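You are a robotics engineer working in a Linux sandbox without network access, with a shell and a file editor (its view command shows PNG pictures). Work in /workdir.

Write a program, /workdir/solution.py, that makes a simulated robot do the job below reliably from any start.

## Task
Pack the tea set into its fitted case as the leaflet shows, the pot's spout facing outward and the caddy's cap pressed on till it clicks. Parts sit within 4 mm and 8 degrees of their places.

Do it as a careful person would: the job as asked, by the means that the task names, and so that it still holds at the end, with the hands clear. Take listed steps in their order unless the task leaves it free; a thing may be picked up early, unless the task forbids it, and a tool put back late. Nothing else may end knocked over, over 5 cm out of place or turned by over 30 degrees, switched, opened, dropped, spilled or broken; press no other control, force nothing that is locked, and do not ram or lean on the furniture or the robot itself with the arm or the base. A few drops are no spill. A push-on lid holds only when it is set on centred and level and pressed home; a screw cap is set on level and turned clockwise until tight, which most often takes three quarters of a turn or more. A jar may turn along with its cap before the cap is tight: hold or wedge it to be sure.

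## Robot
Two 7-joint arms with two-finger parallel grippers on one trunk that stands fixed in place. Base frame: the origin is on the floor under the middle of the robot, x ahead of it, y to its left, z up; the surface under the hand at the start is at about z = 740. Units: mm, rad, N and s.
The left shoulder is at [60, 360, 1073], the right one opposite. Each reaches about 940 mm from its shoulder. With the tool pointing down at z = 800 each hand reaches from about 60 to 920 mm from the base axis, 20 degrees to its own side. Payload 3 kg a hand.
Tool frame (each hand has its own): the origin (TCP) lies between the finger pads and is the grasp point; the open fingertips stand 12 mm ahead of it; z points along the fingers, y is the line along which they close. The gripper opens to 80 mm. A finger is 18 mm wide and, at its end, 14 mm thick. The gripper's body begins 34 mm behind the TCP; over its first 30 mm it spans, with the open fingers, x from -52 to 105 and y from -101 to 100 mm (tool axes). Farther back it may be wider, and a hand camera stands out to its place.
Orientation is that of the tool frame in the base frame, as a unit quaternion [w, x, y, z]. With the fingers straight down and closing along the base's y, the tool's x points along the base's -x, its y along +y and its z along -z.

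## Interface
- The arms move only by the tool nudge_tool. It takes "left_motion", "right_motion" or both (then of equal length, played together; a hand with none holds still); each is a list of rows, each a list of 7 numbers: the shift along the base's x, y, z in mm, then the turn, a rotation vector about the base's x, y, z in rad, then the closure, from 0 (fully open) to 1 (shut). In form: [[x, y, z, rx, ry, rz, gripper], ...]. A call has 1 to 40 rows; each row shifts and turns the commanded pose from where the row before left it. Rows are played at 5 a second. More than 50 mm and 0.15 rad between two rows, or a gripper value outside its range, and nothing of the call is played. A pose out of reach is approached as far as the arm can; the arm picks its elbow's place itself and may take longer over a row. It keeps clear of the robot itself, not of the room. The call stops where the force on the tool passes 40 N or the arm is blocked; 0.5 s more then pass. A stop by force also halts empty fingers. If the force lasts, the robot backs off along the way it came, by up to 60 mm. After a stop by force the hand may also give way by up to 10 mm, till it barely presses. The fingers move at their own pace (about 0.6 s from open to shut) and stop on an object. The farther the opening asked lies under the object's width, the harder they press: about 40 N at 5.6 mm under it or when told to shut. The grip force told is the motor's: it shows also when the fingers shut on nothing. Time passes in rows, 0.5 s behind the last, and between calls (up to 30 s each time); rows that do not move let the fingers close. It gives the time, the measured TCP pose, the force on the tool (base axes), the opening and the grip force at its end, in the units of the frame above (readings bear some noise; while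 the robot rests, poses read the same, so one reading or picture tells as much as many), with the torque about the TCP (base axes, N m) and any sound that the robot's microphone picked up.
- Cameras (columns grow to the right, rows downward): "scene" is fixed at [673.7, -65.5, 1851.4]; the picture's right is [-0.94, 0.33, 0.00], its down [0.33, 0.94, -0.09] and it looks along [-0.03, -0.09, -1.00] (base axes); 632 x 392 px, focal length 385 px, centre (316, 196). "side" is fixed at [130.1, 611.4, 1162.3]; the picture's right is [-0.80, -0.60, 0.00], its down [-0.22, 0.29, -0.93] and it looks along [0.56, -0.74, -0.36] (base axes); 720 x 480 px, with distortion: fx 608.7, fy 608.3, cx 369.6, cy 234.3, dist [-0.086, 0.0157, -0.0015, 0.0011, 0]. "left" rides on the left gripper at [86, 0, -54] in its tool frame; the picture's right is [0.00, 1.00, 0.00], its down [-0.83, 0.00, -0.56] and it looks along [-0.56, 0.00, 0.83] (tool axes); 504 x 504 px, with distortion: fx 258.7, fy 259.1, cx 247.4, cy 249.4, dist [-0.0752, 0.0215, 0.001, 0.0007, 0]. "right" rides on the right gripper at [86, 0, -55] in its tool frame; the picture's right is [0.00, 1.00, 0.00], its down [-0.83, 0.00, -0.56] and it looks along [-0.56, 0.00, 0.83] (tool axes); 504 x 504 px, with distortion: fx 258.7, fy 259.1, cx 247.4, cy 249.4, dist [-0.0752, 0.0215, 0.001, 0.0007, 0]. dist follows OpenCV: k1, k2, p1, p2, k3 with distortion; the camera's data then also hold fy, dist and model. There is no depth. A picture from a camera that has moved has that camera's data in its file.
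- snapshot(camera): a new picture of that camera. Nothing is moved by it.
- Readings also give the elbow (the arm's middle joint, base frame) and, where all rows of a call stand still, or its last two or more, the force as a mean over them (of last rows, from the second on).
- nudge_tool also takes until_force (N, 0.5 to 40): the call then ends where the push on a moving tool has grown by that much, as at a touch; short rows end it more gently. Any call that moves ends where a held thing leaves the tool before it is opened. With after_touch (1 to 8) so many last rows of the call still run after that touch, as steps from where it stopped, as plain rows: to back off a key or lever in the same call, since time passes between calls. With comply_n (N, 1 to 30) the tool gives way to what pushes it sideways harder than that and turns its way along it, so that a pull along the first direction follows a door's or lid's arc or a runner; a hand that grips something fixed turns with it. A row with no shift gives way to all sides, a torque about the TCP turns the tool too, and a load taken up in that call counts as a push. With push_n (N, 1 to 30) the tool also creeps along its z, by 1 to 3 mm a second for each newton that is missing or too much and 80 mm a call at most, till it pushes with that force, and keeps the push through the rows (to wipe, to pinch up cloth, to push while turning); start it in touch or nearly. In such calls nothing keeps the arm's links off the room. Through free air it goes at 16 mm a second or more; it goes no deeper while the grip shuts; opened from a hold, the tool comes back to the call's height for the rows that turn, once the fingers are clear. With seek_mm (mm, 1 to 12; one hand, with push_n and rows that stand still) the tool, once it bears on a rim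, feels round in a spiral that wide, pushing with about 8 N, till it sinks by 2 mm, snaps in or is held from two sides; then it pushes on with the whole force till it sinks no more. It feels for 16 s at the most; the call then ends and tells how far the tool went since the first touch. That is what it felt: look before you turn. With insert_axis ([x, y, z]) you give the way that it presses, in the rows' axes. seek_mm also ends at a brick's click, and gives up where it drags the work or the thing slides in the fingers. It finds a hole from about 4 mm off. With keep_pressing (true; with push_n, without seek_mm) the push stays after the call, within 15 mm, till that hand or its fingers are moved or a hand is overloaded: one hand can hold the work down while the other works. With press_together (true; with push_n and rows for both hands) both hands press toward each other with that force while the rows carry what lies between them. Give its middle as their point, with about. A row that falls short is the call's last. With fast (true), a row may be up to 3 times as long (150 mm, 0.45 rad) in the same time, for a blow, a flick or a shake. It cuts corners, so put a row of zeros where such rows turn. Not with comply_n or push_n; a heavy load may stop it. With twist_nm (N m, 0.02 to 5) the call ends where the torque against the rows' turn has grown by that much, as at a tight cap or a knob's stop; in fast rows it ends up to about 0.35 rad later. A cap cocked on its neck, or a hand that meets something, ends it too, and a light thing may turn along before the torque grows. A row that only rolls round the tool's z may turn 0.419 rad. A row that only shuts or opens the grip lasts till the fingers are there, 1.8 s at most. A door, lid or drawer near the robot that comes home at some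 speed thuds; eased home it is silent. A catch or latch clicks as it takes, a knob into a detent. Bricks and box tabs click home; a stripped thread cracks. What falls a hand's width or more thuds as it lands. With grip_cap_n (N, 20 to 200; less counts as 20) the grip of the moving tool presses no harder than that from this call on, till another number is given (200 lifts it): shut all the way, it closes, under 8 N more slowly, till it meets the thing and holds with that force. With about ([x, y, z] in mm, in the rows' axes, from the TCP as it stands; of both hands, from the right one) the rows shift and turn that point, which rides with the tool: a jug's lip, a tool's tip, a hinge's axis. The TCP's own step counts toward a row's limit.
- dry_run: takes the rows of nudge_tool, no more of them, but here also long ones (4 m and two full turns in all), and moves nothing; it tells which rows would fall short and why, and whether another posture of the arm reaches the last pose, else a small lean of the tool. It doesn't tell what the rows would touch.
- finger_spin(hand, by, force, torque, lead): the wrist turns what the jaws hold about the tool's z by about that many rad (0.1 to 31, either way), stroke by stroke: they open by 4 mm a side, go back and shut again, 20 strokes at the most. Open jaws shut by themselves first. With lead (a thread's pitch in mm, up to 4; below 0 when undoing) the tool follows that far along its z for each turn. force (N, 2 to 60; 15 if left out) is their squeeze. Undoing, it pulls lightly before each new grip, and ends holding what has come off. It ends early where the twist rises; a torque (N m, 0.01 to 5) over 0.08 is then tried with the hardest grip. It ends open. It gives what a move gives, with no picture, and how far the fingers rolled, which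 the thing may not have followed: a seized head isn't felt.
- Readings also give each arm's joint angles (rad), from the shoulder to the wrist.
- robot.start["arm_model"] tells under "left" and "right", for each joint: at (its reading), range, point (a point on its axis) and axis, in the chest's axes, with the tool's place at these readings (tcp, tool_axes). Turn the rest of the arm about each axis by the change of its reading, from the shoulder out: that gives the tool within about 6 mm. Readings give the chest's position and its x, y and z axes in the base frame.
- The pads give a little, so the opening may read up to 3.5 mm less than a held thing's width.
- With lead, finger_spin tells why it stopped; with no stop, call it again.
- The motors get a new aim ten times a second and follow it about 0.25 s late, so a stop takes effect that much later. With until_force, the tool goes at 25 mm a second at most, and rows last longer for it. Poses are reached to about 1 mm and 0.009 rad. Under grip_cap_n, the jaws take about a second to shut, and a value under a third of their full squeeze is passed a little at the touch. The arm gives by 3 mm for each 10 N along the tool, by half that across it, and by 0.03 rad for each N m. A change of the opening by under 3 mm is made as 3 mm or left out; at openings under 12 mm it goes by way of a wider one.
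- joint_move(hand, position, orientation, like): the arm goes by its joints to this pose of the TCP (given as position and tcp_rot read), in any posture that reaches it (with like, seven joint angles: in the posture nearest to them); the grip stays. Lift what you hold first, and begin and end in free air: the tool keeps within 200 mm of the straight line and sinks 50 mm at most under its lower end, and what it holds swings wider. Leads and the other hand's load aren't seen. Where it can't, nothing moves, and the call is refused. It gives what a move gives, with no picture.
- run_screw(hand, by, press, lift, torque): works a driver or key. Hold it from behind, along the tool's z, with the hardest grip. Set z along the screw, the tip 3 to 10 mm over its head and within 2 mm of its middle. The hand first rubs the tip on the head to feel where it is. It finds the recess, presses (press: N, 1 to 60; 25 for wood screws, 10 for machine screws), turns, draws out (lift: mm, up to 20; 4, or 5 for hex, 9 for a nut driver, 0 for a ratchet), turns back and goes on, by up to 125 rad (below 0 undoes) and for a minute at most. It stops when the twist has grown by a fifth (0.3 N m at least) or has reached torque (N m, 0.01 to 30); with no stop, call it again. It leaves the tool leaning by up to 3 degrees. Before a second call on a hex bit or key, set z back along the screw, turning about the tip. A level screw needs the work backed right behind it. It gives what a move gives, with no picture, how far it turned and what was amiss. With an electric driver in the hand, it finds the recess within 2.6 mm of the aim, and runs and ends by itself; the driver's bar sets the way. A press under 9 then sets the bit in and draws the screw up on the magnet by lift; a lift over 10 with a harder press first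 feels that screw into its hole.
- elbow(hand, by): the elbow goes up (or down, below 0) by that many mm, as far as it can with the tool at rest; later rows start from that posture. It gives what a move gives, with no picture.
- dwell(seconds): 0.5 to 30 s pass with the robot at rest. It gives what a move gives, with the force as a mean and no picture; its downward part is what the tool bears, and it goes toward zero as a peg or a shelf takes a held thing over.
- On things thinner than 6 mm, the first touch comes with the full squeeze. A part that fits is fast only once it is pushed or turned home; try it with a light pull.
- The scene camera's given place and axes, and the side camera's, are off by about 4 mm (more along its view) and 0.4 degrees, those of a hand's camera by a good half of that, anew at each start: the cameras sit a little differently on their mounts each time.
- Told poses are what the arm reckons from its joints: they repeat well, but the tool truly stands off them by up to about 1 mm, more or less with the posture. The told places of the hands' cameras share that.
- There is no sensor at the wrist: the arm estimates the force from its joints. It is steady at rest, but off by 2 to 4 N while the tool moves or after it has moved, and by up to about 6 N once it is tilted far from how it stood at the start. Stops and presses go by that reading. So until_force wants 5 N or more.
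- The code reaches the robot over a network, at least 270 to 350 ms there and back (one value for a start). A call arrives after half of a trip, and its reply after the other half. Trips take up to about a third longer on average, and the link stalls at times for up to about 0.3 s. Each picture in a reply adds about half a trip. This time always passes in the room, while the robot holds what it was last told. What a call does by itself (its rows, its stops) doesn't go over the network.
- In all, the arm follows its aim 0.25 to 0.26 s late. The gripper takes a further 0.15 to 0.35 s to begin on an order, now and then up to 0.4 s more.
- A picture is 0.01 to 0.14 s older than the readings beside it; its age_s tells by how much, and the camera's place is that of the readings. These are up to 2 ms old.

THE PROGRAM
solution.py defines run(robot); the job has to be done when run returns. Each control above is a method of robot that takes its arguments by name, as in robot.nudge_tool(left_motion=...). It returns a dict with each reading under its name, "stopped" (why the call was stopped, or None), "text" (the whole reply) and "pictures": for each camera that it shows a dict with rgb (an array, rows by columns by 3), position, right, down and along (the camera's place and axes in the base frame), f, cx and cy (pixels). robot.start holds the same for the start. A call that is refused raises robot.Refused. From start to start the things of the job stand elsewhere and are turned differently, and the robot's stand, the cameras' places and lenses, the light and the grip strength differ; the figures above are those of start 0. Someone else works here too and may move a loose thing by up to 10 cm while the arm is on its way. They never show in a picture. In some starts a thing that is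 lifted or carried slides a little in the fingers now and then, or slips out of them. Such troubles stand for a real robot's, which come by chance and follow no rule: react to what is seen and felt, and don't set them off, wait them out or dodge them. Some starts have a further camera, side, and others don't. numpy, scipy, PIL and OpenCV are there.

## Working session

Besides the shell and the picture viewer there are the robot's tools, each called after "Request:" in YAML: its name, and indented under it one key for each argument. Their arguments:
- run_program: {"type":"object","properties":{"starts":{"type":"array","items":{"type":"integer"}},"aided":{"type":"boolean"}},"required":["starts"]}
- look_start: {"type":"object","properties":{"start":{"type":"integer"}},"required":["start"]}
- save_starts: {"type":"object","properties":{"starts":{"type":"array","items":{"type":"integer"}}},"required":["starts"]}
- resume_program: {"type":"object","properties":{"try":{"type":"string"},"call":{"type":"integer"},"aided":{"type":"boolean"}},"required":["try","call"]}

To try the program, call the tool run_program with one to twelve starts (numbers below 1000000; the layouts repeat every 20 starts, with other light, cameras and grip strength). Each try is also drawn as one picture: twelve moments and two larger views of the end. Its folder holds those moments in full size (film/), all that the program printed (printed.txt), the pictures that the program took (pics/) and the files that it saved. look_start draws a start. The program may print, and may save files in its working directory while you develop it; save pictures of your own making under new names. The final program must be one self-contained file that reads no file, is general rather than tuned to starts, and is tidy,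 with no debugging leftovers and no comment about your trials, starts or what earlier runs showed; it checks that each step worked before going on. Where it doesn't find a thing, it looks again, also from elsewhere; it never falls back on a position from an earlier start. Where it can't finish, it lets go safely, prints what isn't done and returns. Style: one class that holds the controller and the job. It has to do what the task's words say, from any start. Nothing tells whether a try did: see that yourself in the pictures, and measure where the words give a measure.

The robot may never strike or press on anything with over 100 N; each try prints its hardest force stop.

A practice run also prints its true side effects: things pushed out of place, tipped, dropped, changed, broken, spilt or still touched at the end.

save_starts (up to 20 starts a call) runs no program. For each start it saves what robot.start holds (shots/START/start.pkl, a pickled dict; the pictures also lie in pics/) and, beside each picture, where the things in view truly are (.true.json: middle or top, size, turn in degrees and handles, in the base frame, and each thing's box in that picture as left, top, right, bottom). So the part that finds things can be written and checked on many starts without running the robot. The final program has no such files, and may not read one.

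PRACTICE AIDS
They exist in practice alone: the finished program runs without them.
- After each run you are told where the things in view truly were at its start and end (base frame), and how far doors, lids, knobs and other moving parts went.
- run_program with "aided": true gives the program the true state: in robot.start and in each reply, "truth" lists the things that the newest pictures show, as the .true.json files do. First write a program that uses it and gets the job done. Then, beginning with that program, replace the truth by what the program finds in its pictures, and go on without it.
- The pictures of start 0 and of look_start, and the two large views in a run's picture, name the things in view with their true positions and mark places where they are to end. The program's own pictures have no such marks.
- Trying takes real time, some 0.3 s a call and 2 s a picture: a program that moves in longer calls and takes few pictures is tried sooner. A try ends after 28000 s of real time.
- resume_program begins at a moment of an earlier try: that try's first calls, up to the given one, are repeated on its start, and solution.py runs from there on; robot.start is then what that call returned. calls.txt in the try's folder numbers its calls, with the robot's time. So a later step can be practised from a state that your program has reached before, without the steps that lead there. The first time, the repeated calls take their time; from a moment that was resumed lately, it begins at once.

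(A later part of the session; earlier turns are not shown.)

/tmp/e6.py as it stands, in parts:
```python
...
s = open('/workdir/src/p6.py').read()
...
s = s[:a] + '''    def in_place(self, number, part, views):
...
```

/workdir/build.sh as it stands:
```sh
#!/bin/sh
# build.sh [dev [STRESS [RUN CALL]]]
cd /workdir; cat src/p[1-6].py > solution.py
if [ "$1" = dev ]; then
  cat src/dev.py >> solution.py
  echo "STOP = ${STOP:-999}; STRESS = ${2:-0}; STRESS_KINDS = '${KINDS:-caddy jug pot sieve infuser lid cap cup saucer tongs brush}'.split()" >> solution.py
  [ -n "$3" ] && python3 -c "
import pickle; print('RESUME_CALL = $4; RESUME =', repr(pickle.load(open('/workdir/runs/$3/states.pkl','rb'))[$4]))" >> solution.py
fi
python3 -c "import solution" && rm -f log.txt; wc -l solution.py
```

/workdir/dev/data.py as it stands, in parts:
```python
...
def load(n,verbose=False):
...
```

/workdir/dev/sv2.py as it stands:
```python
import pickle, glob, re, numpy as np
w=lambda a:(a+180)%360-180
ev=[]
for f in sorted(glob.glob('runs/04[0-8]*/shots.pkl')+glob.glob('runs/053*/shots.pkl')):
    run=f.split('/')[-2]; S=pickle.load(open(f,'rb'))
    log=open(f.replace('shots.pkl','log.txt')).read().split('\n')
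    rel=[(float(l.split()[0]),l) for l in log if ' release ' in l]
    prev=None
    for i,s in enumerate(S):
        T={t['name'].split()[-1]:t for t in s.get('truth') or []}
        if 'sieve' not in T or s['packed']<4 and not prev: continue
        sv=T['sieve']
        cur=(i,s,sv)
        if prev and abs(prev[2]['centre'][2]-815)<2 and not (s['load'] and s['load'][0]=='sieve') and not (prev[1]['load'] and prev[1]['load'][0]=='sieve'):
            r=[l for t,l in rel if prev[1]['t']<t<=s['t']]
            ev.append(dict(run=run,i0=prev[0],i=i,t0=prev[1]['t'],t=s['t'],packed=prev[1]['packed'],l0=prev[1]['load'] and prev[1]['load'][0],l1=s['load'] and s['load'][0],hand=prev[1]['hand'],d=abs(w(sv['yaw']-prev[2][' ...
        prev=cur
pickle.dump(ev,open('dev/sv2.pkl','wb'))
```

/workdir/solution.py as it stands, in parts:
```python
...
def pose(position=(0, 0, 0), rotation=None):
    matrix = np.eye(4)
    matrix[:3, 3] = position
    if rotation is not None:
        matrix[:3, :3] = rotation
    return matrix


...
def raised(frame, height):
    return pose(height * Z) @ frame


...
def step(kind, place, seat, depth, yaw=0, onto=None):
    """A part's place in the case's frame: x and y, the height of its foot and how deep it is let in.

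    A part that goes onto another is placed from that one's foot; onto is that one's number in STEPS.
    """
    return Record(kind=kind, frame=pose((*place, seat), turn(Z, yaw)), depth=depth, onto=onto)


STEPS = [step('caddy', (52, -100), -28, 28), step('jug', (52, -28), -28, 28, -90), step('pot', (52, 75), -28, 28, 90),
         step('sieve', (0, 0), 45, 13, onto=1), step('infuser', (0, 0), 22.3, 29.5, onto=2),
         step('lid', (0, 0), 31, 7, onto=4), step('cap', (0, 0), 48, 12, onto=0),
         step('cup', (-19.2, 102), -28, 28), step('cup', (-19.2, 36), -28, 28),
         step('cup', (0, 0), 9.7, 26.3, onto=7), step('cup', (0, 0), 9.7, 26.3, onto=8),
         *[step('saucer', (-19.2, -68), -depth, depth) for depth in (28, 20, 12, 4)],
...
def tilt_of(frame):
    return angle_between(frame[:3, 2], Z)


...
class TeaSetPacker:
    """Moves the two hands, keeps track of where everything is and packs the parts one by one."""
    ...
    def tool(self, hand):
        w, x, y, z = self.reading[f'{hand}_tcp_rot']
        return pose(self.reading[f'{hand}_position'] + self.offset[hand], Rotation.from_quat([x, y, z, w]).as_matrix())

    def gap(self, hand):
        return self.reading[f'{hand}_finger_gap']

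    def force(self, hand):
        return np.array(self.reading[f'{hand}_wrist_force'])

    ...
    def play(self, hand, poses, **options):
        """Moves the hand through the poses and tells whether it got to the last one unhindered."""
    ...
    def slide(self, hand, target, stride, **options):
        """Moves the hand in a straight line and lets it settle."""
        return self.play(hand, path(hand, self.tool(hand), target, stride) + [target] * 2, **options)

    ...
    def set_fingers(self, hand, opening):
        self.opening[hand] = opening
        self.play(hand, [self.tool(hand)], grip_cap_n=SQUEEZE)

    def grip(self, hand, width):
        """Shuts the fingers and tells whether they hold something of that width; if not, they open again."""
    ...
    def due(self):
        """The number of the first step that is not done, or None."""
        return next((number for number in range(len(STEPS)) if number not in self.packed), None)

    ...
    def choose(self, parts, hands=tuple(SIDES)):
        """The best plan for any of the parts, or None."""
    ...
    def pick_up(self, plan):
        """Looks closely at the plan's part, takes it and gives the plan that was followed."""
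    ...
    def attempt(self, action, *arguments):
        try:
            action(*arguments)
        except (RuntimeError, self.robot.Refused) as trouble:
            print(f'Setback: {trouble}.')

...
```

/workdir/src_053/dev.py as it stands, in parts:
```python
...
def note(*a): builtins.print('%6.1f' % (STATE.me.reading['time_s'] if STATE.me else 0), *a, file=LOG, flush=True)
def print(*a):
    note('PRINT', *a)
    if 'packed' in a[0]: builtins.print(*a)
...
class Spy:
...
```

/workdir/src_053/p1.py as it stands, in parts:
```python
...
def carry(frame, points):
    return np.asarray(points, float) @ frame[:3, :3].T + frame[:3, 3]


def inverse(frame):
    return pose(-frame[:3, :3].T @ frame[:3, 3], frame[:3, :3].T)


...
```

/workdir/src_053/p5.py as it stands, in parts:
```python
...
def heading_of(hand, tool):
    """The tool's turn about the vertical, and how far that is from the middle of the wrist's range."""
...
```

```bash
cd /workdir; python3 - <<'E'
exec(open('dev/rl.py').read())
ev=pickle.load(open('/workdir/dev/sv2.pkl','rb'))
import collections
print('events outside cap press')
for e in ev:
    if (e['d']>1 or e['gone']) and not (e['l0']=='cap' and e['l1'] is None):
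        loc=carry(inverse(e['case']),e['tool'][:3,3])
        print(e['run'],'#%d-%d'%(e['i0'],e['i']),'dt%.0f'%(e['t']-e['t0']),'p',e['packed'],e['l0'],e['l1'],e['hand'],'d',e['d'],'GONE' if e['gone'] else '',loc,'head %.0f'%heading_of(e['hand'],e['tool'])[0])
C=collections.defaultdict(lambda:[0,0])
for e in ev:
    if e['l0'] is None and e['l1']=='cup':
        loc=carry(inverse(e['case']),e['tool'][:3,3]); k=(e['hand'],int(round(loc[0]/20)*20),int(round(loc[1]/40)*40))
        C[k][0]+=1; C[k][1]+=int(e['d']>1 or e['gone'])
for k in sorted(C): print(k,C[k])
E
```

```text
events outside cap press
040_start69 #97-98 dt13 p 8 None cup right d 6.0 GONE [   5.3 -206.7    3.9] head 52
040_start72 #106-107 dt9 p 6 None cap right d 29.0  [  79.1 -239.5  -23.9] head 28
040_start76 #100-101 dt12 p 8 None cup right d 7.0  [   6.  -204.8    3.4] head 77
041_start129 #96-97 dt13 p 8 None cup right d 5.0  [   6.4 -205.4    4.3] head 59
041_start133 #81-82 dt5 p 5 lid lid left d 4.0  [52.5 72.8 63.9] head -76
041_start133 #118-119 dt13 p 10 None cup right d 2.0  [  11.5 -289.7    3.6] head 48
041_start133 #143-144 dt13 p 14 None saucer left d 4.0 GONE [-77.8 205.5 -24.2] head -96
041_start134 #90-91 dt9 p 7 None cup left d 6.0  [  5.1 290.    4.9] head -73
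041_start134 #97-98 dt14 p 8 None cup right d 7.0  [  10.1 -289.     3. ] head 61
042_start142 #62-63 dt12 p 4 None infuser left d 6.0  [134.5 369.7   6.5] head -57
042_start144 #93-94 dt11 p 7 None cup left d 2.0  [  1.2 290.    3.6] head -72
042_start144 #100-101 dt13 p 8 None cup right d 13.0 GONE [   7.3 -205.3    3.8] head 62
042_start146 #109-110 dt9 p 7 None cup left d 11.0 GONE [  1.4 288.7   4.5] head -86
042_start153 #78-79 dt11 p 5 lid None left d 15.0  [51.5 73.6 62.9] head -75
042_start153 #105-106 dt11 p 7 None cup left d 3.0  [  1.6 289.    5.1] head -79
042_start153 #141-142 dt13 p 13 None saucer right d 18.0  [-83.5 290.8 -25. ] head 88
042_start166 #74-75 dt11 p 5 lid None left d 5.0  [51.7 73.7 63.1] head -75
043_start167 #122-123 dt14 p 9 None cup right d 8.0  [  12.3 -290.9    4.7] head 74
043_start171 #91-92 dt11 p 7 None cup left d 6.0  [ 39.3 392.7   4.2] head -53
043_start171 #97-98 dt16 p 8 None None right d 18.0  [   6.9 -207.     3.8] head 70
043_start174 #69-70 dt10 p 4 None infuser left d 14.0  [ 82.9 342.9   5.3] head -65
043_start174 #132-133 dt12 p 11 None saucer right d 5.0  [-78.6 203.8 -22.3] head 84
043_start177 #105-106 dt9 p 9 None cup left d 8.0 GONE [  0.7 288.9   3.2] head -58
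043_start179 #98-99 dt9 p 7 None cup left d 2.0  [  0.2 292.2   4. ] head -76
043_start179 #104-105 dt13 p 8 None cup right d 4.0  [   7.4 -207.4    3.5] head 56
043_start179 #123-124 dt12 p 10 None cup right d 9.0  [  11.2 -291.8    3.2] head 52
048_start180 #70-71 dt9 p 6 None cap right d 2.0  [  95.3 -290.6  -22.8] head 10
048_start185 #92-93 dt11 p 7 None cup left d 12.0  [  2.  291.1   4.5] head -54
048_start185 #98-99 dt12 p 8 None cup right d 10.0  [   7.1 -204.9    4.5] head 77
048_start192 #80-81 dt10 p 4 None infuser left d 5.0  [115.9 330.4   5. ] head -54
048_start192 #130-131 dt15 p 8 None None right d 32.0  [   6.7 -205.     3.9] head 63
048_start192 #157-158 dt15 p 10 None None right d 2.0  [ -29.5 -308.7    3.7] head 60
053_start240 #85-86 dt14 p 7 None cup right d 9.0  [  11.5 -290.7    3.8] head 39
053_start240 #106-107 dt13 p 10 cup None left d 4.0  [-20.   35.9  52.5] head -75
053_start242 #63-64 dt10 p 4 None infuser left d 3.0  [137.  369.1   6. ] head -53
053_start245 #95-96 dt11 p 7 None cup left d 2.0  [  1.5 289.2   4.2] head -68
053_start245 #101-102 dt13 p 8 None cup right d 2.0  [   5.9 -204.2    3.6] head 73
053_start245 #166-167 dt24 p 15 None None right d 6.0  [ -59.2 -330.   -17.2] head 90
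053_start248 #118-119 dt10 p 10 None None left d 1.0 GONE [ 46.5 189.9  -6.7] head -58
053_start248 #134-135 dt13 p 10 None None left d 9.0  [111.  200.7  -7.6] head 42
053_start248 #186-187 dt13 p 13 None None left d 3.0  [-89.1 299.  -24.6] head -2
053_start249 #106-107 dt13 p 8 None cup right d 6.0  [   6.9 -205.8    3.4] head 52
053_start249 #114-115 dt13 p 9 cup None left d 2.0  [-19.2 102.5  53.8] head -75
053_start249 #118-119 dt12 p 10 None cup left d 5.0  [ 57.1 376.6   3.6] head -71
053_start249 #120-121 dt13 p 10 cup None left d 55.0 GONE [-19.7  36.3  53.2] head -75
053_start255 #105-106 dt11 p 9 None cup left d 30.0  [ 77.1 340.5   4.6] head -63
('left', -220, 160) [1, 0]
('left', -40, -80) [1, 0]
('left', -20, 480) [2, 0]
('left', 0, 240) [1, 0]
('left', 0, 280) [59, 8]
('left', 0, 320) [1, 0]
('left', 0, 360) [3, 0]
('left', 0, 400) [4, 0]
('left', 20, 200) [2, 0]
('left', 20, 320) [2, 0]
('left', 20, 360) [15, 0]
('left', 20, 400) [13, 0]
('left', 20, 480) [3, 0]
('left', 40, 280) [1, 0]
('left', 40, 360) [1, 0]
('left', 40, 400) [7, 1]
('left', 60, 360) [4, 1]
('left', 80, 360) [2, 1]
('left', 160, 240) [1, 0]
('right', -60, -280) [1, 0]
('right', -40, -320) [4, 0]
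('right', -40, -280) [2, 0]
('right', -40, -240) [1, 0]
('right', -40, 200) [1, 0]
('right', -20, -320) [2, 0]
('right', -20, -240) [1, 0]
('right', -20, -80) [1, 0]
('right', 0, -360) [1, 0]
('right', 0, -280) [4, 0]
('right', 0, -200) [59, 8]
('right', 20, -280) [42, 5]
('right', 40, -280) [2, 0]
('right', 60, 200) [1, 0]
('right', 100, -240) [1, 0]
```

```bash
cd /workdir
cat > dev/exp_grip.py <<'E'

STEPS[:] = [step('jug', (52, -28), -28, 28, -90), step('sieve', (0, 0), 45, 13, onto=0)] + STEPS[7:9] + [step(s.kind, (0, 0), 0, 10) for k, s in enumerate(STEPS) if k not in (1, 3, 7, 8)]
def sieve_now(me, hand):
    me.robot.snapshot(camera=hand)
    T = {t['name'].split()[-1]: t for t in STATE.truth}
    return (*T['sieve']['centre'], T['sieve']['yaw'], T['jug']['yaw']) if 'sieve' in T and 'jug' in T else None
def run(robot):
    STATE.stressed = set(); rng = np.random.default_rng(int(abs(robot.start['left_position'][0]) * 10))
    me = TeaSetPacker(Spy(robot))
    for _ in range(12):
        if me.due() < 2: me.attempt(me.advance)
    for _ in range(3):
        try:
            plan = me.choose([p for p in me.loose if p.kind == 'cup' and tilt_of(p.frame) < 3 and p.frame[2, 3] > 745])
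            plan = me.pick_up(plan); break
        except RuntimeError as e:
            note('PRINT', e); me.attempt(me.find_missing)
    hand, width = plan.hand, plan.grip.width
    base = raised(me.tool(hand), -24); me.load = None
    me.slide(hand, base, 8); me.set_fingers(hand, width + 16)
    last = sieve_now(me, hand); count = {}
    def check(setting, phase):
        nonlocal last
        now = sieve_now(me, hand)
        hit = now and last and (abs((now[3] - last[3] + 180) % 360 - 180) > 1 or abs(now[2] - 815) > 2)
        note('EXP', setting, phase, int(bool(hit)), now, me.gap(hand), me.force(hand))
        count[setting + ' ' + phase] = count.get(setting + ' ' + phase, 0) + bool(hit); last = now
        return now and abs(now[2] - 815) < 3
    def fingers(opening, cap, rows=1):
        me.opening[hand] = opening; me.play(hand, [me.tool(hand)] * rows, grip_cap_n=cap)
    for cycle in range(51):
        setting = 'ABC'[cycle % 3]
        side = (1 if cycle // 3 % 2 else -1) * rng.uniform(0.2, 0.7)
        at = base @ pose(side * Y)
        me.slide(hand, at, 8)
        if setting == 'A': fingers(0, 40)
        if setting == 'B': fingers(0, 20)
        if setting == 'C':
            fingers(width + 3, 20); fingers(width - 1, 20); fingers(0, 40)
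        me.play(hand, [me.tool(hand)] * 2)
        if not check(setting, 'grip') or me.gap(hand) < 30: break
        me.slide(hand, raised(at, 24), 8)
        if not check(setting, 'lift') or me.gap(hand) < 30: break
        me.slide(hand, raised(at, 0.7), 6)
        fingers(width + 16, 40)
        if not check('-', 'back'): break
    builtins.print(cycle, count)
E
./build.sh dev; cat dev/exp_grip.py >> solution.py; python3 -c "import solution"; rm -f log.txt
```

```text
2111 solution.py
```

Request:
run_program:
  starts: [1,2,3,7,11,12,16,17]
  aided: true

```text
start 1: the program ran to its end; ended at 409 s after 243 calls; force stops 0; side effects: ts cup1 is still touched; picture: runs/056_start1/film.png
truly, at the start (base frame, mm): small clay pot middle [660.0, 295.0, 775.0], turned -82.0 degrees; steel infuser middle [692.0, 448.0, 768.0], turned -95.0 degrees; clay pot lid middle [578.0, 250.0, 761.0], turned -90.0 degrees; pale green serving jug middle [665.0, -155.0, 778.0], turned -90.0 degrees; bamboo sieve middle [580.0, -364.0, 760.0], turned 3.0 degrees; blue tea caddy middle [662.0, -349.0, 779.0], turned 147.0 degrees; pale green tasting cup middle [575.0, 340.0, 767.0], turned -90.0 degrees; pale green tasting cup middle [610.0, 421.0, 767.0], turned -176.0 degrees; pale green tasting cup middle [580.0, -155.0, 767.0], turned -90.0 degrees; pale green tasting cup middle [585.0, -240.0, 767.0], turned -90.0 degrees; square bamboo saucer middle [495.0, 255.0, 753.0], turned -96.0 degrees; square bamboo saucer middle [490.0, 340.0, 753.0], turned -92.0 degrees; square bamboo saucer middle [497.0, 449.0, 753.0], turned -166.0 degrees; square bamboo saucer middle [495.0, -155.0, 753.0], turned -84.0 degrees; bamboo tongs middle [367.0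, -333.0, 747.0], turned -107.0 degrees; bamboo pot brush middle [472.0, -280.0, 756.0], turned -90.0 degrees
truly, at the end (base frame, mm): small clay pot middle [660.0, 295.0, 775.0], turned -82.0 degrees; steel infuser middle [692.0, 448.0, 768.0], turned -95.0 degrees; clay pot lid middle [578.0, 250.0, 761.0], turned -90.0 degrees; pale green serving jug middle [626.0, 22.0, 788.0], turned -87.0 degrees; bamboo sieve middle [588.0, 31.0, 811.0], turned -44.0 degrees; blue tea caddy middle [662.0, -349.0, 779.0], turned 147.0 degrees; pale green tasting cup middle [574.0, 343.0, 790.0], turned -92.0 degrees; pale green tasting cup middle [610.0, 421.0, 767.0], turned -176.0 degrees; pale green tasting cup middle [580.0, -155.0, 767.0], turned -90.0 degrees; pale green tasting cup middle [585.0, -240.0, 767.0], turned -90.0 degrees; square bamboo saucer middle [495.0, 255.0, 753.0], turned -96.0 degrees; square bamboo saucer middle [490.0, 340.0, 753.0], turned -92.0 degrees; square bamboo saucer middle [497.0, 449.0, 753.0], turned -166.0 degrees; square bamboo saucer middle [495.0, -155.0, 753.0], turned -84.0 degrees; bamboo tongs middle [367.0, -333.0, 747.0], turned -107.0 degrees; bamboo pot brush middle [472.0, -280.0, 756.0], turned -90.0 degrees
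10 {'A grip': 0, 'A lift': 1, '- back': 0, 'B grip': 1, 'B lift': 1, 'C grip': 1, 'C lift': 0}

start 2: the program ran to its end; ended at 978 s after 635 calls; force stops 0; side effects: none; picture: runs/056_start2/film.png
truly, at the start (base frame, mm): small clay pot middle [660.0, 245.0, 775.0], turned -82.0 degrees; steel infuser middle [709.0, 369.0, 768.0], turned -139.0 degrees; clay pot lid middle [578.0, 200.0, 761.0], turned -90.0 degrees; pale green serving jug middle [683.0, -223.0, 778.0], turned 92.0 degrees; bamboo sieve middle [585.0, -375.0, 760.0], turned -90.0 degrees; blue tea caddy middle [671.0, -412.0, 779.0], turned -108.0 degrees; pale green tasting cup middle [575.0, 290.0, 767.0], turned -90.0 degrees; pale green tasting cup middle [583.0, 393.0, 767.0], turned 119.0 degrees; pale green tasting cup middle [580.0, -205.0, 767.0], turned -90.0 degrees; pale green tasting cup middle [585.0, -290.0, 767.0], turned -90.0 degrees; square bamboo saucer middle [495.0, 205.0, 753.0], turned -96.0 degrees; square bamboo saucer middle [490.0, 290.0, 753.0], turned -92.0 degrees; square bamboo saucer middle [378.0, 400.0, 744.0], turned 3.0 degrees; square bamboo saucer middle [495.0, -205.0, 753.0], turned -84.0 degrees; bamboo tongs middle [371.0, -355.0, 747.0], turned -79.0 degrees; bamboo pot brush middle [472.0, -330.0, 756.0], turned -90.0 degrees
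truly, at the end (base frame, mm): small clay pot middle [660.0, 245.0, 775.0], turned -82.0 degrees; steel infuser middle [709.0, 369.0, 768.0], turned -139.0 degrees; clay pot lid middle [578.0, 200.0, 761.0], turned -90.0 degrees; pale green serving jug middle [625.0, -27.0, 788.0], turned -92.0 degrees; bamboo sieve middle [624.0, -27.0, 815.0], turned -81.0 degrees; blue tea caddy middle [671.0, -412.0, 779.0], turned -108.0 degrees; pale green tasting cup middle [570.0, 295.0, 767.0], turned -85.0 degrees; pale green tasting cup middle [583.0, 393.0, 767.0], turned 119.0 degrees; pale green tasting cup middle [580.0, -205.0, 767.0], turned -90.0 degrees; pale green tasting cup middle [585.0, -290.0, 767.0], turned -90.0 degrees; square bamboo saucer middle [495.0, 205.0, 753.0], turned -96.0 degrees; square bamboo saucer middle [490.0, 290.0, 753.0], turned -92.0 degrees; square bamboo saucer middle [378.0, 400.0, 744.0], turned 3.0 degrees; square bamboo saucer middle [495.0, -205.0, 753.0], turned -84.0 degrees; bamboo tongs middle [371.0, -355.0, 747.0], turned -79.0 degrees; bamboo pot brush middle [472.0, -330.0, 756.0], turned -90.0 degrees
50 {'A grip': 0, 'A lift': 0, '- back': 0, 'B grip': 0, 'B lift': 0, 'C grip': 1, 'C lift': 0}

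start 3: the program ran to its end; ended at 279 s after 145 calls; force stops 0; side effects: ts cup1 is still touched; picture: runs/056_start3/film.png
truly, at the start (base frame, mm): small clay pot middle [660.0, 195.0, 775.0], turned -82.0 degrees; steel infuser middle [670.0, 325.0, 768.0], turned -90.0 degrees; clay pot lid middle [578.0, 150.0, 761.0], turned -90.0 degrees; pale green serving jug middle [665.0, -255.0, 778.0], turned -90.0 degrees; bamboo sieve middle [652.0, -446.0, 760.0], turned -92.0 degrees; blue tea caddy middle [468.0, -379.0, 779.0], turned -103.0 degrees; pale green tasting cup middle [575.0, 240.0, 767.0], turned -90.0 degrees; pale green tasting cup middle [612.0, 339.0, 767.0], turned 92.0 degrees; pale green tasting cup middle [580.0, -255.0, 767.0], turned -90.0 degrees; pale green tasting cup middle [585.0, -340.0, 767.0], turned -90.0 degrees; square bamboo saucer middle [495.0, 155.0, 753.0], turned -96.0 degrees; square bamboo saucer middle [490.0, 240.0, 753.0], turned -92.0 degrees; square bamboo saucer middle [341.0, 346.0, 744.0], turned 78.0 degrees; square bamboo saucer middle [495.0, -255.0, 753.0], turned -84.0 degrees; bamboo tongs middle [520.0, -527.0, 747.0], turned -15.0 degrees; bamboo pot brush middle [531.0, -380.0, 756.0], turned -93.0 degrees
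truly, at the end (base frame, mm): small clay pot middle [660.0, 195.0, 775.0], turned -82.0 degrees; steel infuser middle [670.0, 325.0, 768.0], turned -90.0 degrees; clay pot lid middle [578.0, 150.0, 761.0], turned -90.0 degrees; pale green serving jug middle [625.0, -78.0, 788.0], turned -90.0 degrees; bamboo sieve middle [735.0, -50.0, 756.0], turned -120.0 degrees; blue tea caddy middle [468.0, -379.0, 779.0], turned -103.0 degrees; pale green tasting cup middle [575.0, 241.0, 767.0], turned -90.0 degrees; pale green tasting cup middle [612.0, 339.0, 767.0], turned 92.0 degrees; pale green tasting cup middle [580.0, -255.0, 767.0], turned -90.0 degrees; pale green tasting cup middle [585.0, -340.0, 767.0], turned -90.0 degrees; square bamboo saucer middle [495.0, 155.0, 753.0], turned -96.0 degrees; square bamboo saucer middle [490.0, 240.0, 753.0], turned -92.0 degrees; square bamboo saucer middle [341.0, 346.0, 744.0], turned 78.0 degrees; square bamboo saucer middle [495.0, -255.0, 753.0], turned -84.0 degrees; bamboo tongs middle [520.0, -527.0, 747.0], turned -15.0 degrees; bamboo pot brush middle [531.0, -380.0, 756.0], turned -93.0 degrees
0 {'A grip': 1}

start 7: the program ran to its end; ended at 580 s after 375 calls; force stops 0; side effects: ts cup1 is still touched; picture: runs/056_start7/film.png
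truly, at the start (base frame, mm): small clay pot middle [678.0, 174.0, 775.0], turned 81.0 degrees; steel infuser middle [682.0, 405.0, 759.0], turned 10.0 degrees; clay pot lid middle [578.0, 150.0, 761.0], turned -90.0 degrees; pale green serving jug middle [665.0, -255.0, 778.0], turned -90.0 degrees; bamboo sieve middle [585.0, -425.0, 760.0], turned -90.0 degrees; blue tea caddy middle [670.0, -425.0, 779.0], turned -90.0 degrees; pale green tasting cup middle [575.0, 240.0, 767.0], turned -90.0 degrees; pale green tasting cup middle [585.0, 325.0, 767.0], turned -90.0 degrees; pale green tasting cup middle [580.0, -255.0, 767.0], turned -90.0 degrees; pale green tasting cup middle [585.0, -340.0, 767.0], turned -90.0 degrees; square bamboo saucer middle [495.0, 155.0, 753.0], turned -96.0 degrees; square bamboo saucer middle [490.0, 240.0, 753.0], turned -92.0 degrees; square bamboo saucer middle [469.0, 348.0, 753.0], turned 137.0 degrees; square bamboo saucer middle [495.0, -255.0, 753.0], turned -84.0 degrees; bamboo tongs middle [515.0, -381.0, 756.0], turned -90.0 degrees; bamboo pot brush middle [472.0, -380.0, 756.0], turned -90.0 degrees
truly, at the end (base frame, mm): small clay pot middle [678.0, 174.0, 775.0], turned 81.0 degrees; steel infuser middle [682.0, 405.0, 759.0], turned 10.0 degrees; clay pot lid middle [578.0, 150.0, 761.0], turned -90.0 degrees; pale green serving jug middle [624.0, -78.0, 788.0], turned -84.0 degrees; bamboo sieve middle [626.0, -82.0, 821.0], turned -68.0 degrees; blue tea caddy middle [670.0, -425.0, 779.0], turned -90.0 degrees; pale green tasting cup middle [575.0, 238.0, 791.0], turned -82.0 degrees; pale green tasting cup middle [585.0, 325.0, 767.0], turned -90.0 degrees; pale green tasting cup middle [580.0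, -255.0, 767.0], turned -90.0 degrees; pale green tasting cup middle [585.0, -340.0, 767.0], turned -90.0 degrees; square bamboo saucer middle [495.0, 155.0, 753.0], turned -96.0 degrees; square bamboo saucer middle [490.0, 240.0, 753.0], turned -92.0 degrees; square bamboo saucer middle [469.0, 348.0, 753.0], turned 137.0 degrees; square bamboo saucer middle [495.0, -255.0, 753.0], turned -84.0 degrees; bamboo tongs middle [515.0, -381.0, 756.0], turned -90.0 degrees; bamboo pot brush middle [472.0, -380.0, 756.0], turned -90.0 degrees
23 {'A grip': 2, 'A lift': 0, '- back': 0, 'B grip': 2, 'B lift': 2, 'C grip': 3, 'C lift': 1}

start 11: the program ran to its end; ended at 900 s after 635 calls; force stops 0; side effects: none; picture: runs/056_start11/film.png
truly, at the start (base frame, mm): small clay pot middle [685.0, 184.0, 775.0], turned 75.0 degrees; steel infuser middle [699.0, 303.0, 768.0], turned 175.0 degrees; clay pot lid middle [578.0, 150.0, 761.0], turned -90.0 degrees; pale green serving jug middle [679.0, -243.0, 778.0], turned -77.0 degrees; bamboo sieve middle [585.0, -425.0, 760.0], turned -90.0 degrees; blue tea caddy middle [670.0, -425.0, 779.0], turned -90.0 degrees; pale green tasting cup middle [575.0, 240.0, 767.0], turned -90.0 degrees; pale green tasting cup middle [613.0, 342.0, 767.0], turned -5.0 degrees; pale green tasting cup middle [580.0, -255.0, 767.0], turned -90.0 degrees; pale green tasting cup middle [585.0, -340.0, 767.0], turned -90.0 degrees; square bamboo saucer middle [495.0, 155.0, 753.0], turned -96.0 degrees; square bamboo saucer middle [490.0, 240.0, 753.0], turned -92.0 degrees; square bamboo saucer middle [521.0, 324.0, 753.0], turned 127.0 degrees; square bamboo saucer middle [495.0, -255.0, 753.0], turned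 -84.0 degrees; bamboo tongs middle [515.0, -381.0, 756.0], turned -90.0 degrees; bamboo pot brush middle [472.0, -380.0, 756.0], turned -90.0 degrees
truly, at the end (base frame, mm): small clay pot middle [685.0, 184.0, 775.0], turned 75.0 degrees; steel infuser middle [699.0, 303.0, 768.0], turned 175.0 degrees; clay pot lid middle [578.0, 150.0, 761.0], turned -90.0 degrees; pale green serving jug middle [625.0, -78.0, 788.0], turned -91.0 degrees; bamboo sieve middle [624.0, -79.0, 815.0], turned -88.0 degrees; blue tea caddy middle [670.0, -425.0, 779.0], turned -90.0 degrees; pale green tasting cup middle [572.0, 242.0, 767.0], turned -85.0 degrees; pale green tasting cup middle [613.0, 342.0, 767.0], turned -5.0 degrees; pale green tasting cup middle [580.0, -255.0, 767.0], turned -90.0 degrees; pale green tasting cup middle [585.0, -340.0, 767.0], turned -90.0 degrees; square bamboo saucer middle [495.0, 155.0, 753.0], turned -96.0 degrees; square bamboo saucer middle [490.0, 240.0, 753.0], turned -92.0 degrees; square bamboo saucer middle [521.0, 324.0, 753.0], turned 127.0 degrees; square bamboo saucer middle [495.0, -255.0, 753.0], turned -84.0 degrees; bamboo tongs middle [515.0, -380.0, 756.0], turned -90.0 degrees; bamboo pot brush middle [472.0, -380.0, 756.0], turned -90.0 degrees
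50 {'A grip': 1, 'A lift': 0, '- back': 0, 'B grip': 0, 'B lift': 0, 'C grip': 0, 'C lift': 0}

start 12: the program ran to its end; ended at 960 s after 655 calls; force stops 0; side effects: none; picture: runs/056_start12/film.png
truly, at the start (base frame, mm): small clay pot middle [728.0, 126.0, 775.0], turned 69.0 degrees; steel infuser middle [739.0, 230.0, 768.0], turned 50.0 degrees; clay pot lid middle [628.0, 100.0, 761.0], turned -90.0 degrees; pale green serving jug middle [715.0, -305.0, 778.0], turned -90.0 degrees; bamboo sieve middle [660.0, -501.0, 760.0], turned 16.0 degrees; blue tea caddy middle [740.0, -450.0, 779.0], turned 176.0 degrees; pale green tasting cup middle [625.0, 190.0, 767.0], turned -90.0 degrees; pale green tasting cup middle [635.0, 275.0, 767.0], turned -90.0 degrees; pale green tasting cup middle [630.0, -305.0, 767.0], turned -90.0 degrees; pale green tasting cup middle [594.0, -408.0, 767.0], turned 157.0 degrees; square bamboo saucer middle [545.0, 105.0, 753.0], turned -96.0 degrees; square bamboo saucer middle [540.0, 190.0, 753.0], turned -92.0 degrees; square bamboo saucer middle [506.0, 312.0, 753.0], turned 152.0 degrees; square bamboo saucer middle [545.0, -305.0, 753.0], turned -84.0 degrees; bamboo tongs middle [401.0, -482.0, 747.0], turned 116.0 degrees; bamboo pot brush middle [522.0, -430.0, 756.0], turned -90.0 degrees
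truly, at the end (base frame, mm): small clay pot middle [728.0, 126.0, 775.0], turned 69.0 degrees; steel infuser middle [739.0, 230.0, 768.0], turned 50.0 degrees; clay pot lid middle [628.0, 100.0, 761.0], turned -90.0 degrees; pale green serving jug middle [675.0, -128.0, 788.0], turned -91.0 degrees; bamboo sieve middle [675.0, -129.0, 815.0], turned 14.0 degrees; blue tea caddy middle [740.0, -450.0, 779.0], turned 176.0 degrees; pale green tasting cup middle [625.0, 190.0, 767.0], turned -90.0 degrees; pale green tasting cup middle [635.0, 275.0, 767.0], turned -90.0 degrees; pale green tasting cup middle [633.0, -299.0, 767.0], turned -93.0 degrees; pale green tasting cup middle [594.0, -408.0, 767.0], turned 157.0 degrees; square bamboo saucer middle [545.0, 105.0, 753.0], turned -96.0 degrees; square bamboo saucer middle [540.0, 190.0, 753.0], turned -92.0 degrees; square bamboo saucer middle [506.0, 312.0, 753.0], turned 152.0 degrees; square bamboo saucer middle [545.0, -305.0, 753.0], turned -84.0 degrees; bamboo tongs middle [401.0, -482.0, 747.0], turned 116.0 degrees; bamboo pot brush middle [522.0, -430.0, 756.0], turned -90.0 degrees
50 {'A grip': 0, 'A lift': 0, '- back': 0, 'B grip': 0, 'B lift': 0, 'C grip': 0, 'C lift': 0}

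start 16: the program ran to its end; ended at 876 s after 635 calls; force stops 1, the hardest at 83 N; side effects: none; picture: runs/056_start16/film.png
truly, at the start (base frame, mm): small clay pot middle [743.0, 283.0, 775.0], turned -42.0 degrees; steel infuser middle [720.0, 375.0, 768.0], turned -90.0 degrees; clay pot lid middle [628.0, 200.0, 761.0], turned -90.0 degrees; pale green serving jug middle [715.0, -205.0, 778.0], turned -90.0 degrees; bamboo sieve middle [628.0, -388.0, 760.0], turned 135.0 degrees; blue tea caddy middle [715.0, -359.0, 779.0], turned 124.0 degrees; pale green tasting cup middle [625.0, 290.0, 767.0], turned -90.0 degrees; pale green tasting cup middle [646.0, 410.0, 767.0], turned -59.0 degrees; pale green tasting cup middle [630.0, -205.0, 767.0], turned -90.0 degrees; pale green tasting cup middle [635.0, -290.0, 767.0], turned -90.0 degrees; square bamboo saucer middle [545.0, 205.0, 753.0], turned -96.0 degrees; square bamboo saucer middle [540.0, 290.0, 753.0], turned -92.0 degrees; square bamboo saucer middle [538.0, 409.0, 753.0], turned 121.0 degrees; square bamboo saucer middle [545.0, -205.0, 753.0], turned -84.0 degrees; bamboo tongs middle [565.0, -331.0, 756.0], turned -90.0 degrees; bamboo pot brush middle [522.0, -330.0, 756.0], turned -90.0 degrees
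truly, at the end (base frame, mm): small clay pot middle [743.0, 283.0, 775.0], turned -42.0 degrees; steel infuser middle [720.0, 375.0, 768.0], turned -90.0 degrees; clay pot lid middle [628.0, 200.0, 761.0], turned -90.0 degrees; pale green serving jug middle [675.0, -28.0, 788.0], turned -96.0 degrees; bamboo sieve middle [675.0, -29.0, 815.0], turned 152.0 degrees; blue tea caddy middle [715.0, -359.0, 779.0], turned 124.0 degrees; pale green tasting cup middle [625.0, 290.0, 767.0], turned -90.0 degrees; pale green tasting cup middle [652.0, 403.0, 767.0], turned -64.0 degrees; pale green tasting cup middle [630.0, -205.0, 767.0], turned -90.0 degrees; pale green tasting cup middle [635.0, -290.0, 767.0], turned -90.0 degrees; square bamboo saucer middle [545.0, 205.0, 753.0], turned -96.0 degrees; square bamboo saucer middle [540.0, 290.0, 753.0], turned -92.0 degrees; square bamboo saucer middle [538.0, 409.0, 753.0], turned 121.0 degrees; square bamboo saucer middle [545.0, -205.0, 753.0], turned -84.0 degrees; bamboo tongs middle [565.0, -330.0, 756.0], turned -90.0 degrees; bamboo pot brush middle [522.0, -330.0, 756.0], turned -90.0 degrees
50 {'A grip': 1, 'A lift': 0, '- back': 0, 'B grip': 0, 'B lift': 0, 'C grip': 1, 'C lift': 0}

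start 17: the program ran to its end; ended at 874 s after 634 calls; force stops 0; side effects: none; picture: runs/056_start17/film.png
truly, at the start (base frame, mm): small clay pot middle [687.0, 235.0, 775.0], turned -7.0 degrees; steel infuser middle [677.0, 320.0, 768.0], turned 124.0 degrees; clay pot lid middle [578.0, 200.0, 761.0], turned -90.0 degrees; pale green serving jug middle [680.0, -223.0, 778.0], turned 10.0 degrees; bamboo sieve middle [585.0, -375.0, 760.0], turned -90.0 degrees; blue tea caddy middle [695.0, -410.0, 779.0], turned 66.0 degrees; pale green tasting cup middle [575.0, 290.0, 767.0], turned -90.0 degrees; pale green tasting cup middle [595.0, 364.0, 767.0], turned 178.0 degrees; pale green tasting cup middle [580.0, -205.0, 767.0], turned -90.0 degrees; pale green tasting cup middle [571.0, -286.0, 767.0], turned -103.0 degrees; square bamboo saucer middle [495.0, 205.0, 753.0], turned -96.0 degrees; square bamboo saucer middle [490.0, 290.0, 753.0], turned -92.0 degrees; square bamboo saucer middle [426.0, 391.0, 749.0], turned 22.0 degrees; square bamboo saucer middle [495.0, -205.0, 753.0], turned -84.0 degrees; bamboo tongs middle [515.0, -331.0, 756.0], turned -90.0 degrees; bamboo pot brush middle [472.0, -330.0, 756.0], turned -90.0 degrees
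truly, at the end (base frame, mm): small clay pot middle [687.0, 235.0, 775.0], turned -6.0 degrees; steel infuser middle [677.0, 320.0, 768.0], turned 124.0 degrees; clay pot lid middle [578.0, 200.0, 761.0], turned -90.0 degrees; pale green serving jug middle [624.0, -28.0, 788.0], turned -88.0 degrees; bamboo sieve middle [624.0, -27.0, 815.0], turned -92.0 degrees; blue tea caddy middle [695.0, -410.0, 779.0], turned 66.0 degrees; pale green tasting cup middle [575.0, 290.0, 767.0], turned -90.0 degrees; pale green tasting cup middle [597.0, 361.0, 767.0], turned 176.0 degrees; pale green tasting cup middle [580.0, -205.0, 767.0], turned -90.0 degrees; pale green tasting cup middle [571.0, -286.0, 767.0], turned -103.0 degrees; square bamboo saucer middle [495.0, 205.0, 753.0], turned -96.0 degrees; square bamboo saucer middle [490.0, 290.0, 753.0], turned -92.0 degrees; square bamboo saucer middle [425.0, 391.0, 749.0], turned 22.0 degrees; square bamboo saucer middle [495.0, -205.0, 753.0], turned -84.0 degrees; bamboo tongs middle [515.0, -331.0, 756.0], turned -90.0 degrees; bamboo pot brush middle [472.0, -330.0, 756.0], turned -90.0 degrees
50 {'A grip': 0, 'A lift': 0, '- back': 0, 'B grip': 1, 'B lift': 0, 'C grip': 0, 'C lift': 0}
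```

```bash
cd /workdir; cp final_054.py solution.py; grep -n -B7 -A4 "force on the tool pass\|83\.\|stop " runs/056_start16/log.txt | grep -v "^--$" | cut -c1-330 | tail -40; for s in 1 2 3 7 11 12 16 17; do echo "== $s"; grep "plan 2 cup" runs/056_start$s/log.txt | tail -1; grep "study" runs/056_start$s/log.txt | tail -1;  grep "EXP . .... 1" runs/056_start$s/log.txt | cut -c1-140; done
```

```text
21- 195.8   study #39 True [ 628.1 -387.8  749.2] t0.0 y-175 s0.86 e0.90 | truth d[0.1 0.2 0.3] t0 y135.0
22- 201.2   study #40 True [ 628.  -387.8  749.2] t0.0 y-177 s0.86 e0.90 | truth d[0.  0.2 0.3] t0 y135.0
23- 203.8   gap 52.3
24- 211.8   load #41 [-0.1 -0.2  0.1  0.   0.1  0. ] e0.89 gap 52.3 err [  0.1  -0.4 -27.4   0.    0.    0.3]
25- 211.8   case #41 True [ 0.   0.1  0.   0.  -0.  -0. ]
26- 214.3   load #42 [-0. -0.  0.  0.  0.  0.] e0.90 gap 52.3 err [  0.1  -0.  -17.4   0.    0.   -0.1]
27- 214.3   case #42 True [ 0.  -0.3 -0.1  0.  -0.  -0. ]
28: 216.5    stop 120 right stopped in row 9 (right hand): the force on the tool passed its limit at 83 N (the readings are from after the stop); the commanded pose is now the measured one [676.0, -26.2, 826.9] [-0.3, -0.5, 2.7] gap 52.6 []
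29- 219.2   release [0.6 1.1 1.1 0.1 0.1 0.2] [-0.3, -0.5, 2.7] call 120
30- 226.0   case #43 True [ 0.3  0.1 -0.   0.  -0.   0. ]
31- 226.0   inplace #43 1 True True e0.89 c0.84 s0.86 mm377 [ 53.  -27.2  17.7] t0.4 y-165
32- 226.0 PACKED 2 sieve [ 53.  -27.2  17.7] t0.4 y-165 | truth d[0.6 0.2 0.7] t0 y146.0 cpu 39
== 1
 247.3 plan 2 cup left direct c3.3 lean 0 0 tilt 0 0 w50 open 66 head -57 -60 call 129
 261.1   study #46 True [574.8 340.4 749.5] t0.0 y2 s0.77 e0.81 | truth d[-0.2  0.4  0.5] t0 y-90.0
 306.7 EXP C grip 1 (624.0, 23.0, 815.0, 10.0, -90.0) 47.8 [ 0.9 -2.4 -0.8]
 396.7 EXP A lift 1 (625.0, 22.0, 815.0, 4.0, -89.0) 47.6 [ 0.2 -2.6 -2.5]
 405.9 EXP B grip 1 (625.0, 22.0, 815.0, -18.0, -91.0) 48.1 [-0.6 -2.6 -0.8]
 408.2 EXP B lift 1 (588.0, 31.0, 811.0, -44.0, -87.0) 48.1 [-0.9 -2.  -3.3]
== 2
 263.6 plan 2 cup left direct c3.3 lean 0 0 tilt 0 0 w50 open 66 head -53 -60 call 130
 278.2   study #46 True [574.8 290.3 749.7] t0.0 y7 s0.80 e0.84 | truth d[-0.2  0.3  0.7] t0 y-90.0
 440.7 EXP C grip 1 (624.0, -27.0, 815.0, -81.0, -92.0) 47.9 [1.1 0.9 0.9]
== 3
 250.2 plan 2 cup left direct c3.3 lean 0 0 tilt 0 0 w50 open 66 head -58 -60 call 129
 264.3   study #46 True [574.7 241.3 749.4] t0.0 y-2 s0.78 e0.82 | truth d[-0.3  1.3  0.4] t0 y-90.0
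 278.5 EXP A grip 1 (727.0, -59.0, 786.0, -109.0, -90.0) 47.9 [-0.9  1.6 -0.5]
== 7
 255.0 plan 2 cup left direct c3.3 lean 0 0 tilt 0 0 w50 open 66 head -71 -75 call 134
 269.4   study #48 True [575.2 239.7 749.5] t0.0 y2 s0.77 e0.81 | truth d[ 0.2 -0.3  0.5] t0 y-90.0
 296.9 EXP B lift 1 (624.0, -77.0, 815.0, -84.0, -90.0) 48.6 [-0.6 -0.1 -1.3]
 309.2 EXP C grip 1 (624.0, -77.0, 815.0, -90.0, -92.0) 48.5 [-1.4 -1.6 -0.7]
 358.8 EXP A grip 1 (625.0, -78.0, 815.0, -90.0, -89.0) 48.2 [-0.6 -1.5 -1.3]
 396.0 EXP A grip 1 (623.0, -78.0, 815.0, -85.0, -87.0) 48.3 [-1.1 -1.   1. ]
 410.2 EXP B lift 1 (625.0, -78.0, 815.0, -91.0, -85.0) 48.5 [ 1.1 -1.8 -0.4]
 459.0 EXP C grip 1 (624.0, -77.0, 815.0, -87.0, -84.0) 47.8 [ 0.9 -1.1  0.3]
 482.5 EXP B grip 1 (625.0, -77.0, 815.0, -95.0, -85.0) 48.2 [ 0.  -1.9  0.6]
 525.0 EXP B grip 1 (626.0, -77.0, 815.0, -98.0, -86.0) 48.2 [-0.1  0.7  0.6]
 576.8 EXP C grip 1 (625.0, -77.0, 815.0, -101.0, -85.0) 47.8 [0.1 0.3 1.1]
 579.1 EXP C lift 1 (626.0, -82.0, 821.0, -68.0, -84.0) 47.8 [ 0.4 -1.4 -1.4]
== 11
 246.8 plan 2 cup left direct c3.3 lean 0 0 tilt 0 0 w50 open 66 head -69 -75 call 130
 260.7   study #46 True [575.  240.1 749.1] t0.0 y2 s0.79 e0.83 | truth d[0.  0.1 0.1] t0 y-90.0
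 460.9 EXP A grip 1 (624.0, -79.0, 815.0, -88.0, -91.0) 48.5 [-0.1  1.4  1.9]
== 12
 281.8 plan 2 cup right direct c3.3 lean 0 0 tilt 0 0 w50 open 66 head 59 60 call 150
 296.2   study #53 True [ 629.6 -305.9  749. ] t0.0 y-99 s0.79 e0.83 | truth d[-0.4 -0.9  0. ] t0 y-90.0
== 16
 241.1 plan 2 cup left direct c3.3 lean 0 0 tilt 0 0 w50 open 66 head -55 -60 call 130
 254.5   study #46 True [646.9 409.6 749.5] t0.0 y5 s0.78 e0.82 | truth d[ 0.9 -0.4  0.5] t0 y-59.0
 268.1 EXP A grip 1 (675.0, -26.0, 815.0, 158.0, -97.0) 48.2 [ 1.2 -1.8 -0.7]
 869.1 EXP C grip 1 (675.0, -29.0, 815.0, 152.0, -96.0) 48.0 [-0.8  1.7 -2.4]
== 17
 243.5 plan 2 cup left direct c3.3 lean 0 0 tilt 0 0 w50 open 66 head -56 -60 call 129
 257.0   study #46 True [595.1 363.8 749.2] t0.0 y-5 s0.71 e0.75 | truth d[ 0.1 -0.2  0.2] t0 y178.0
 710.5 EXP B grip 1 (624.0, -27.0, 815.0, -92.0, -88.0) 48.1 [-1.5  1.9  2. ]
```

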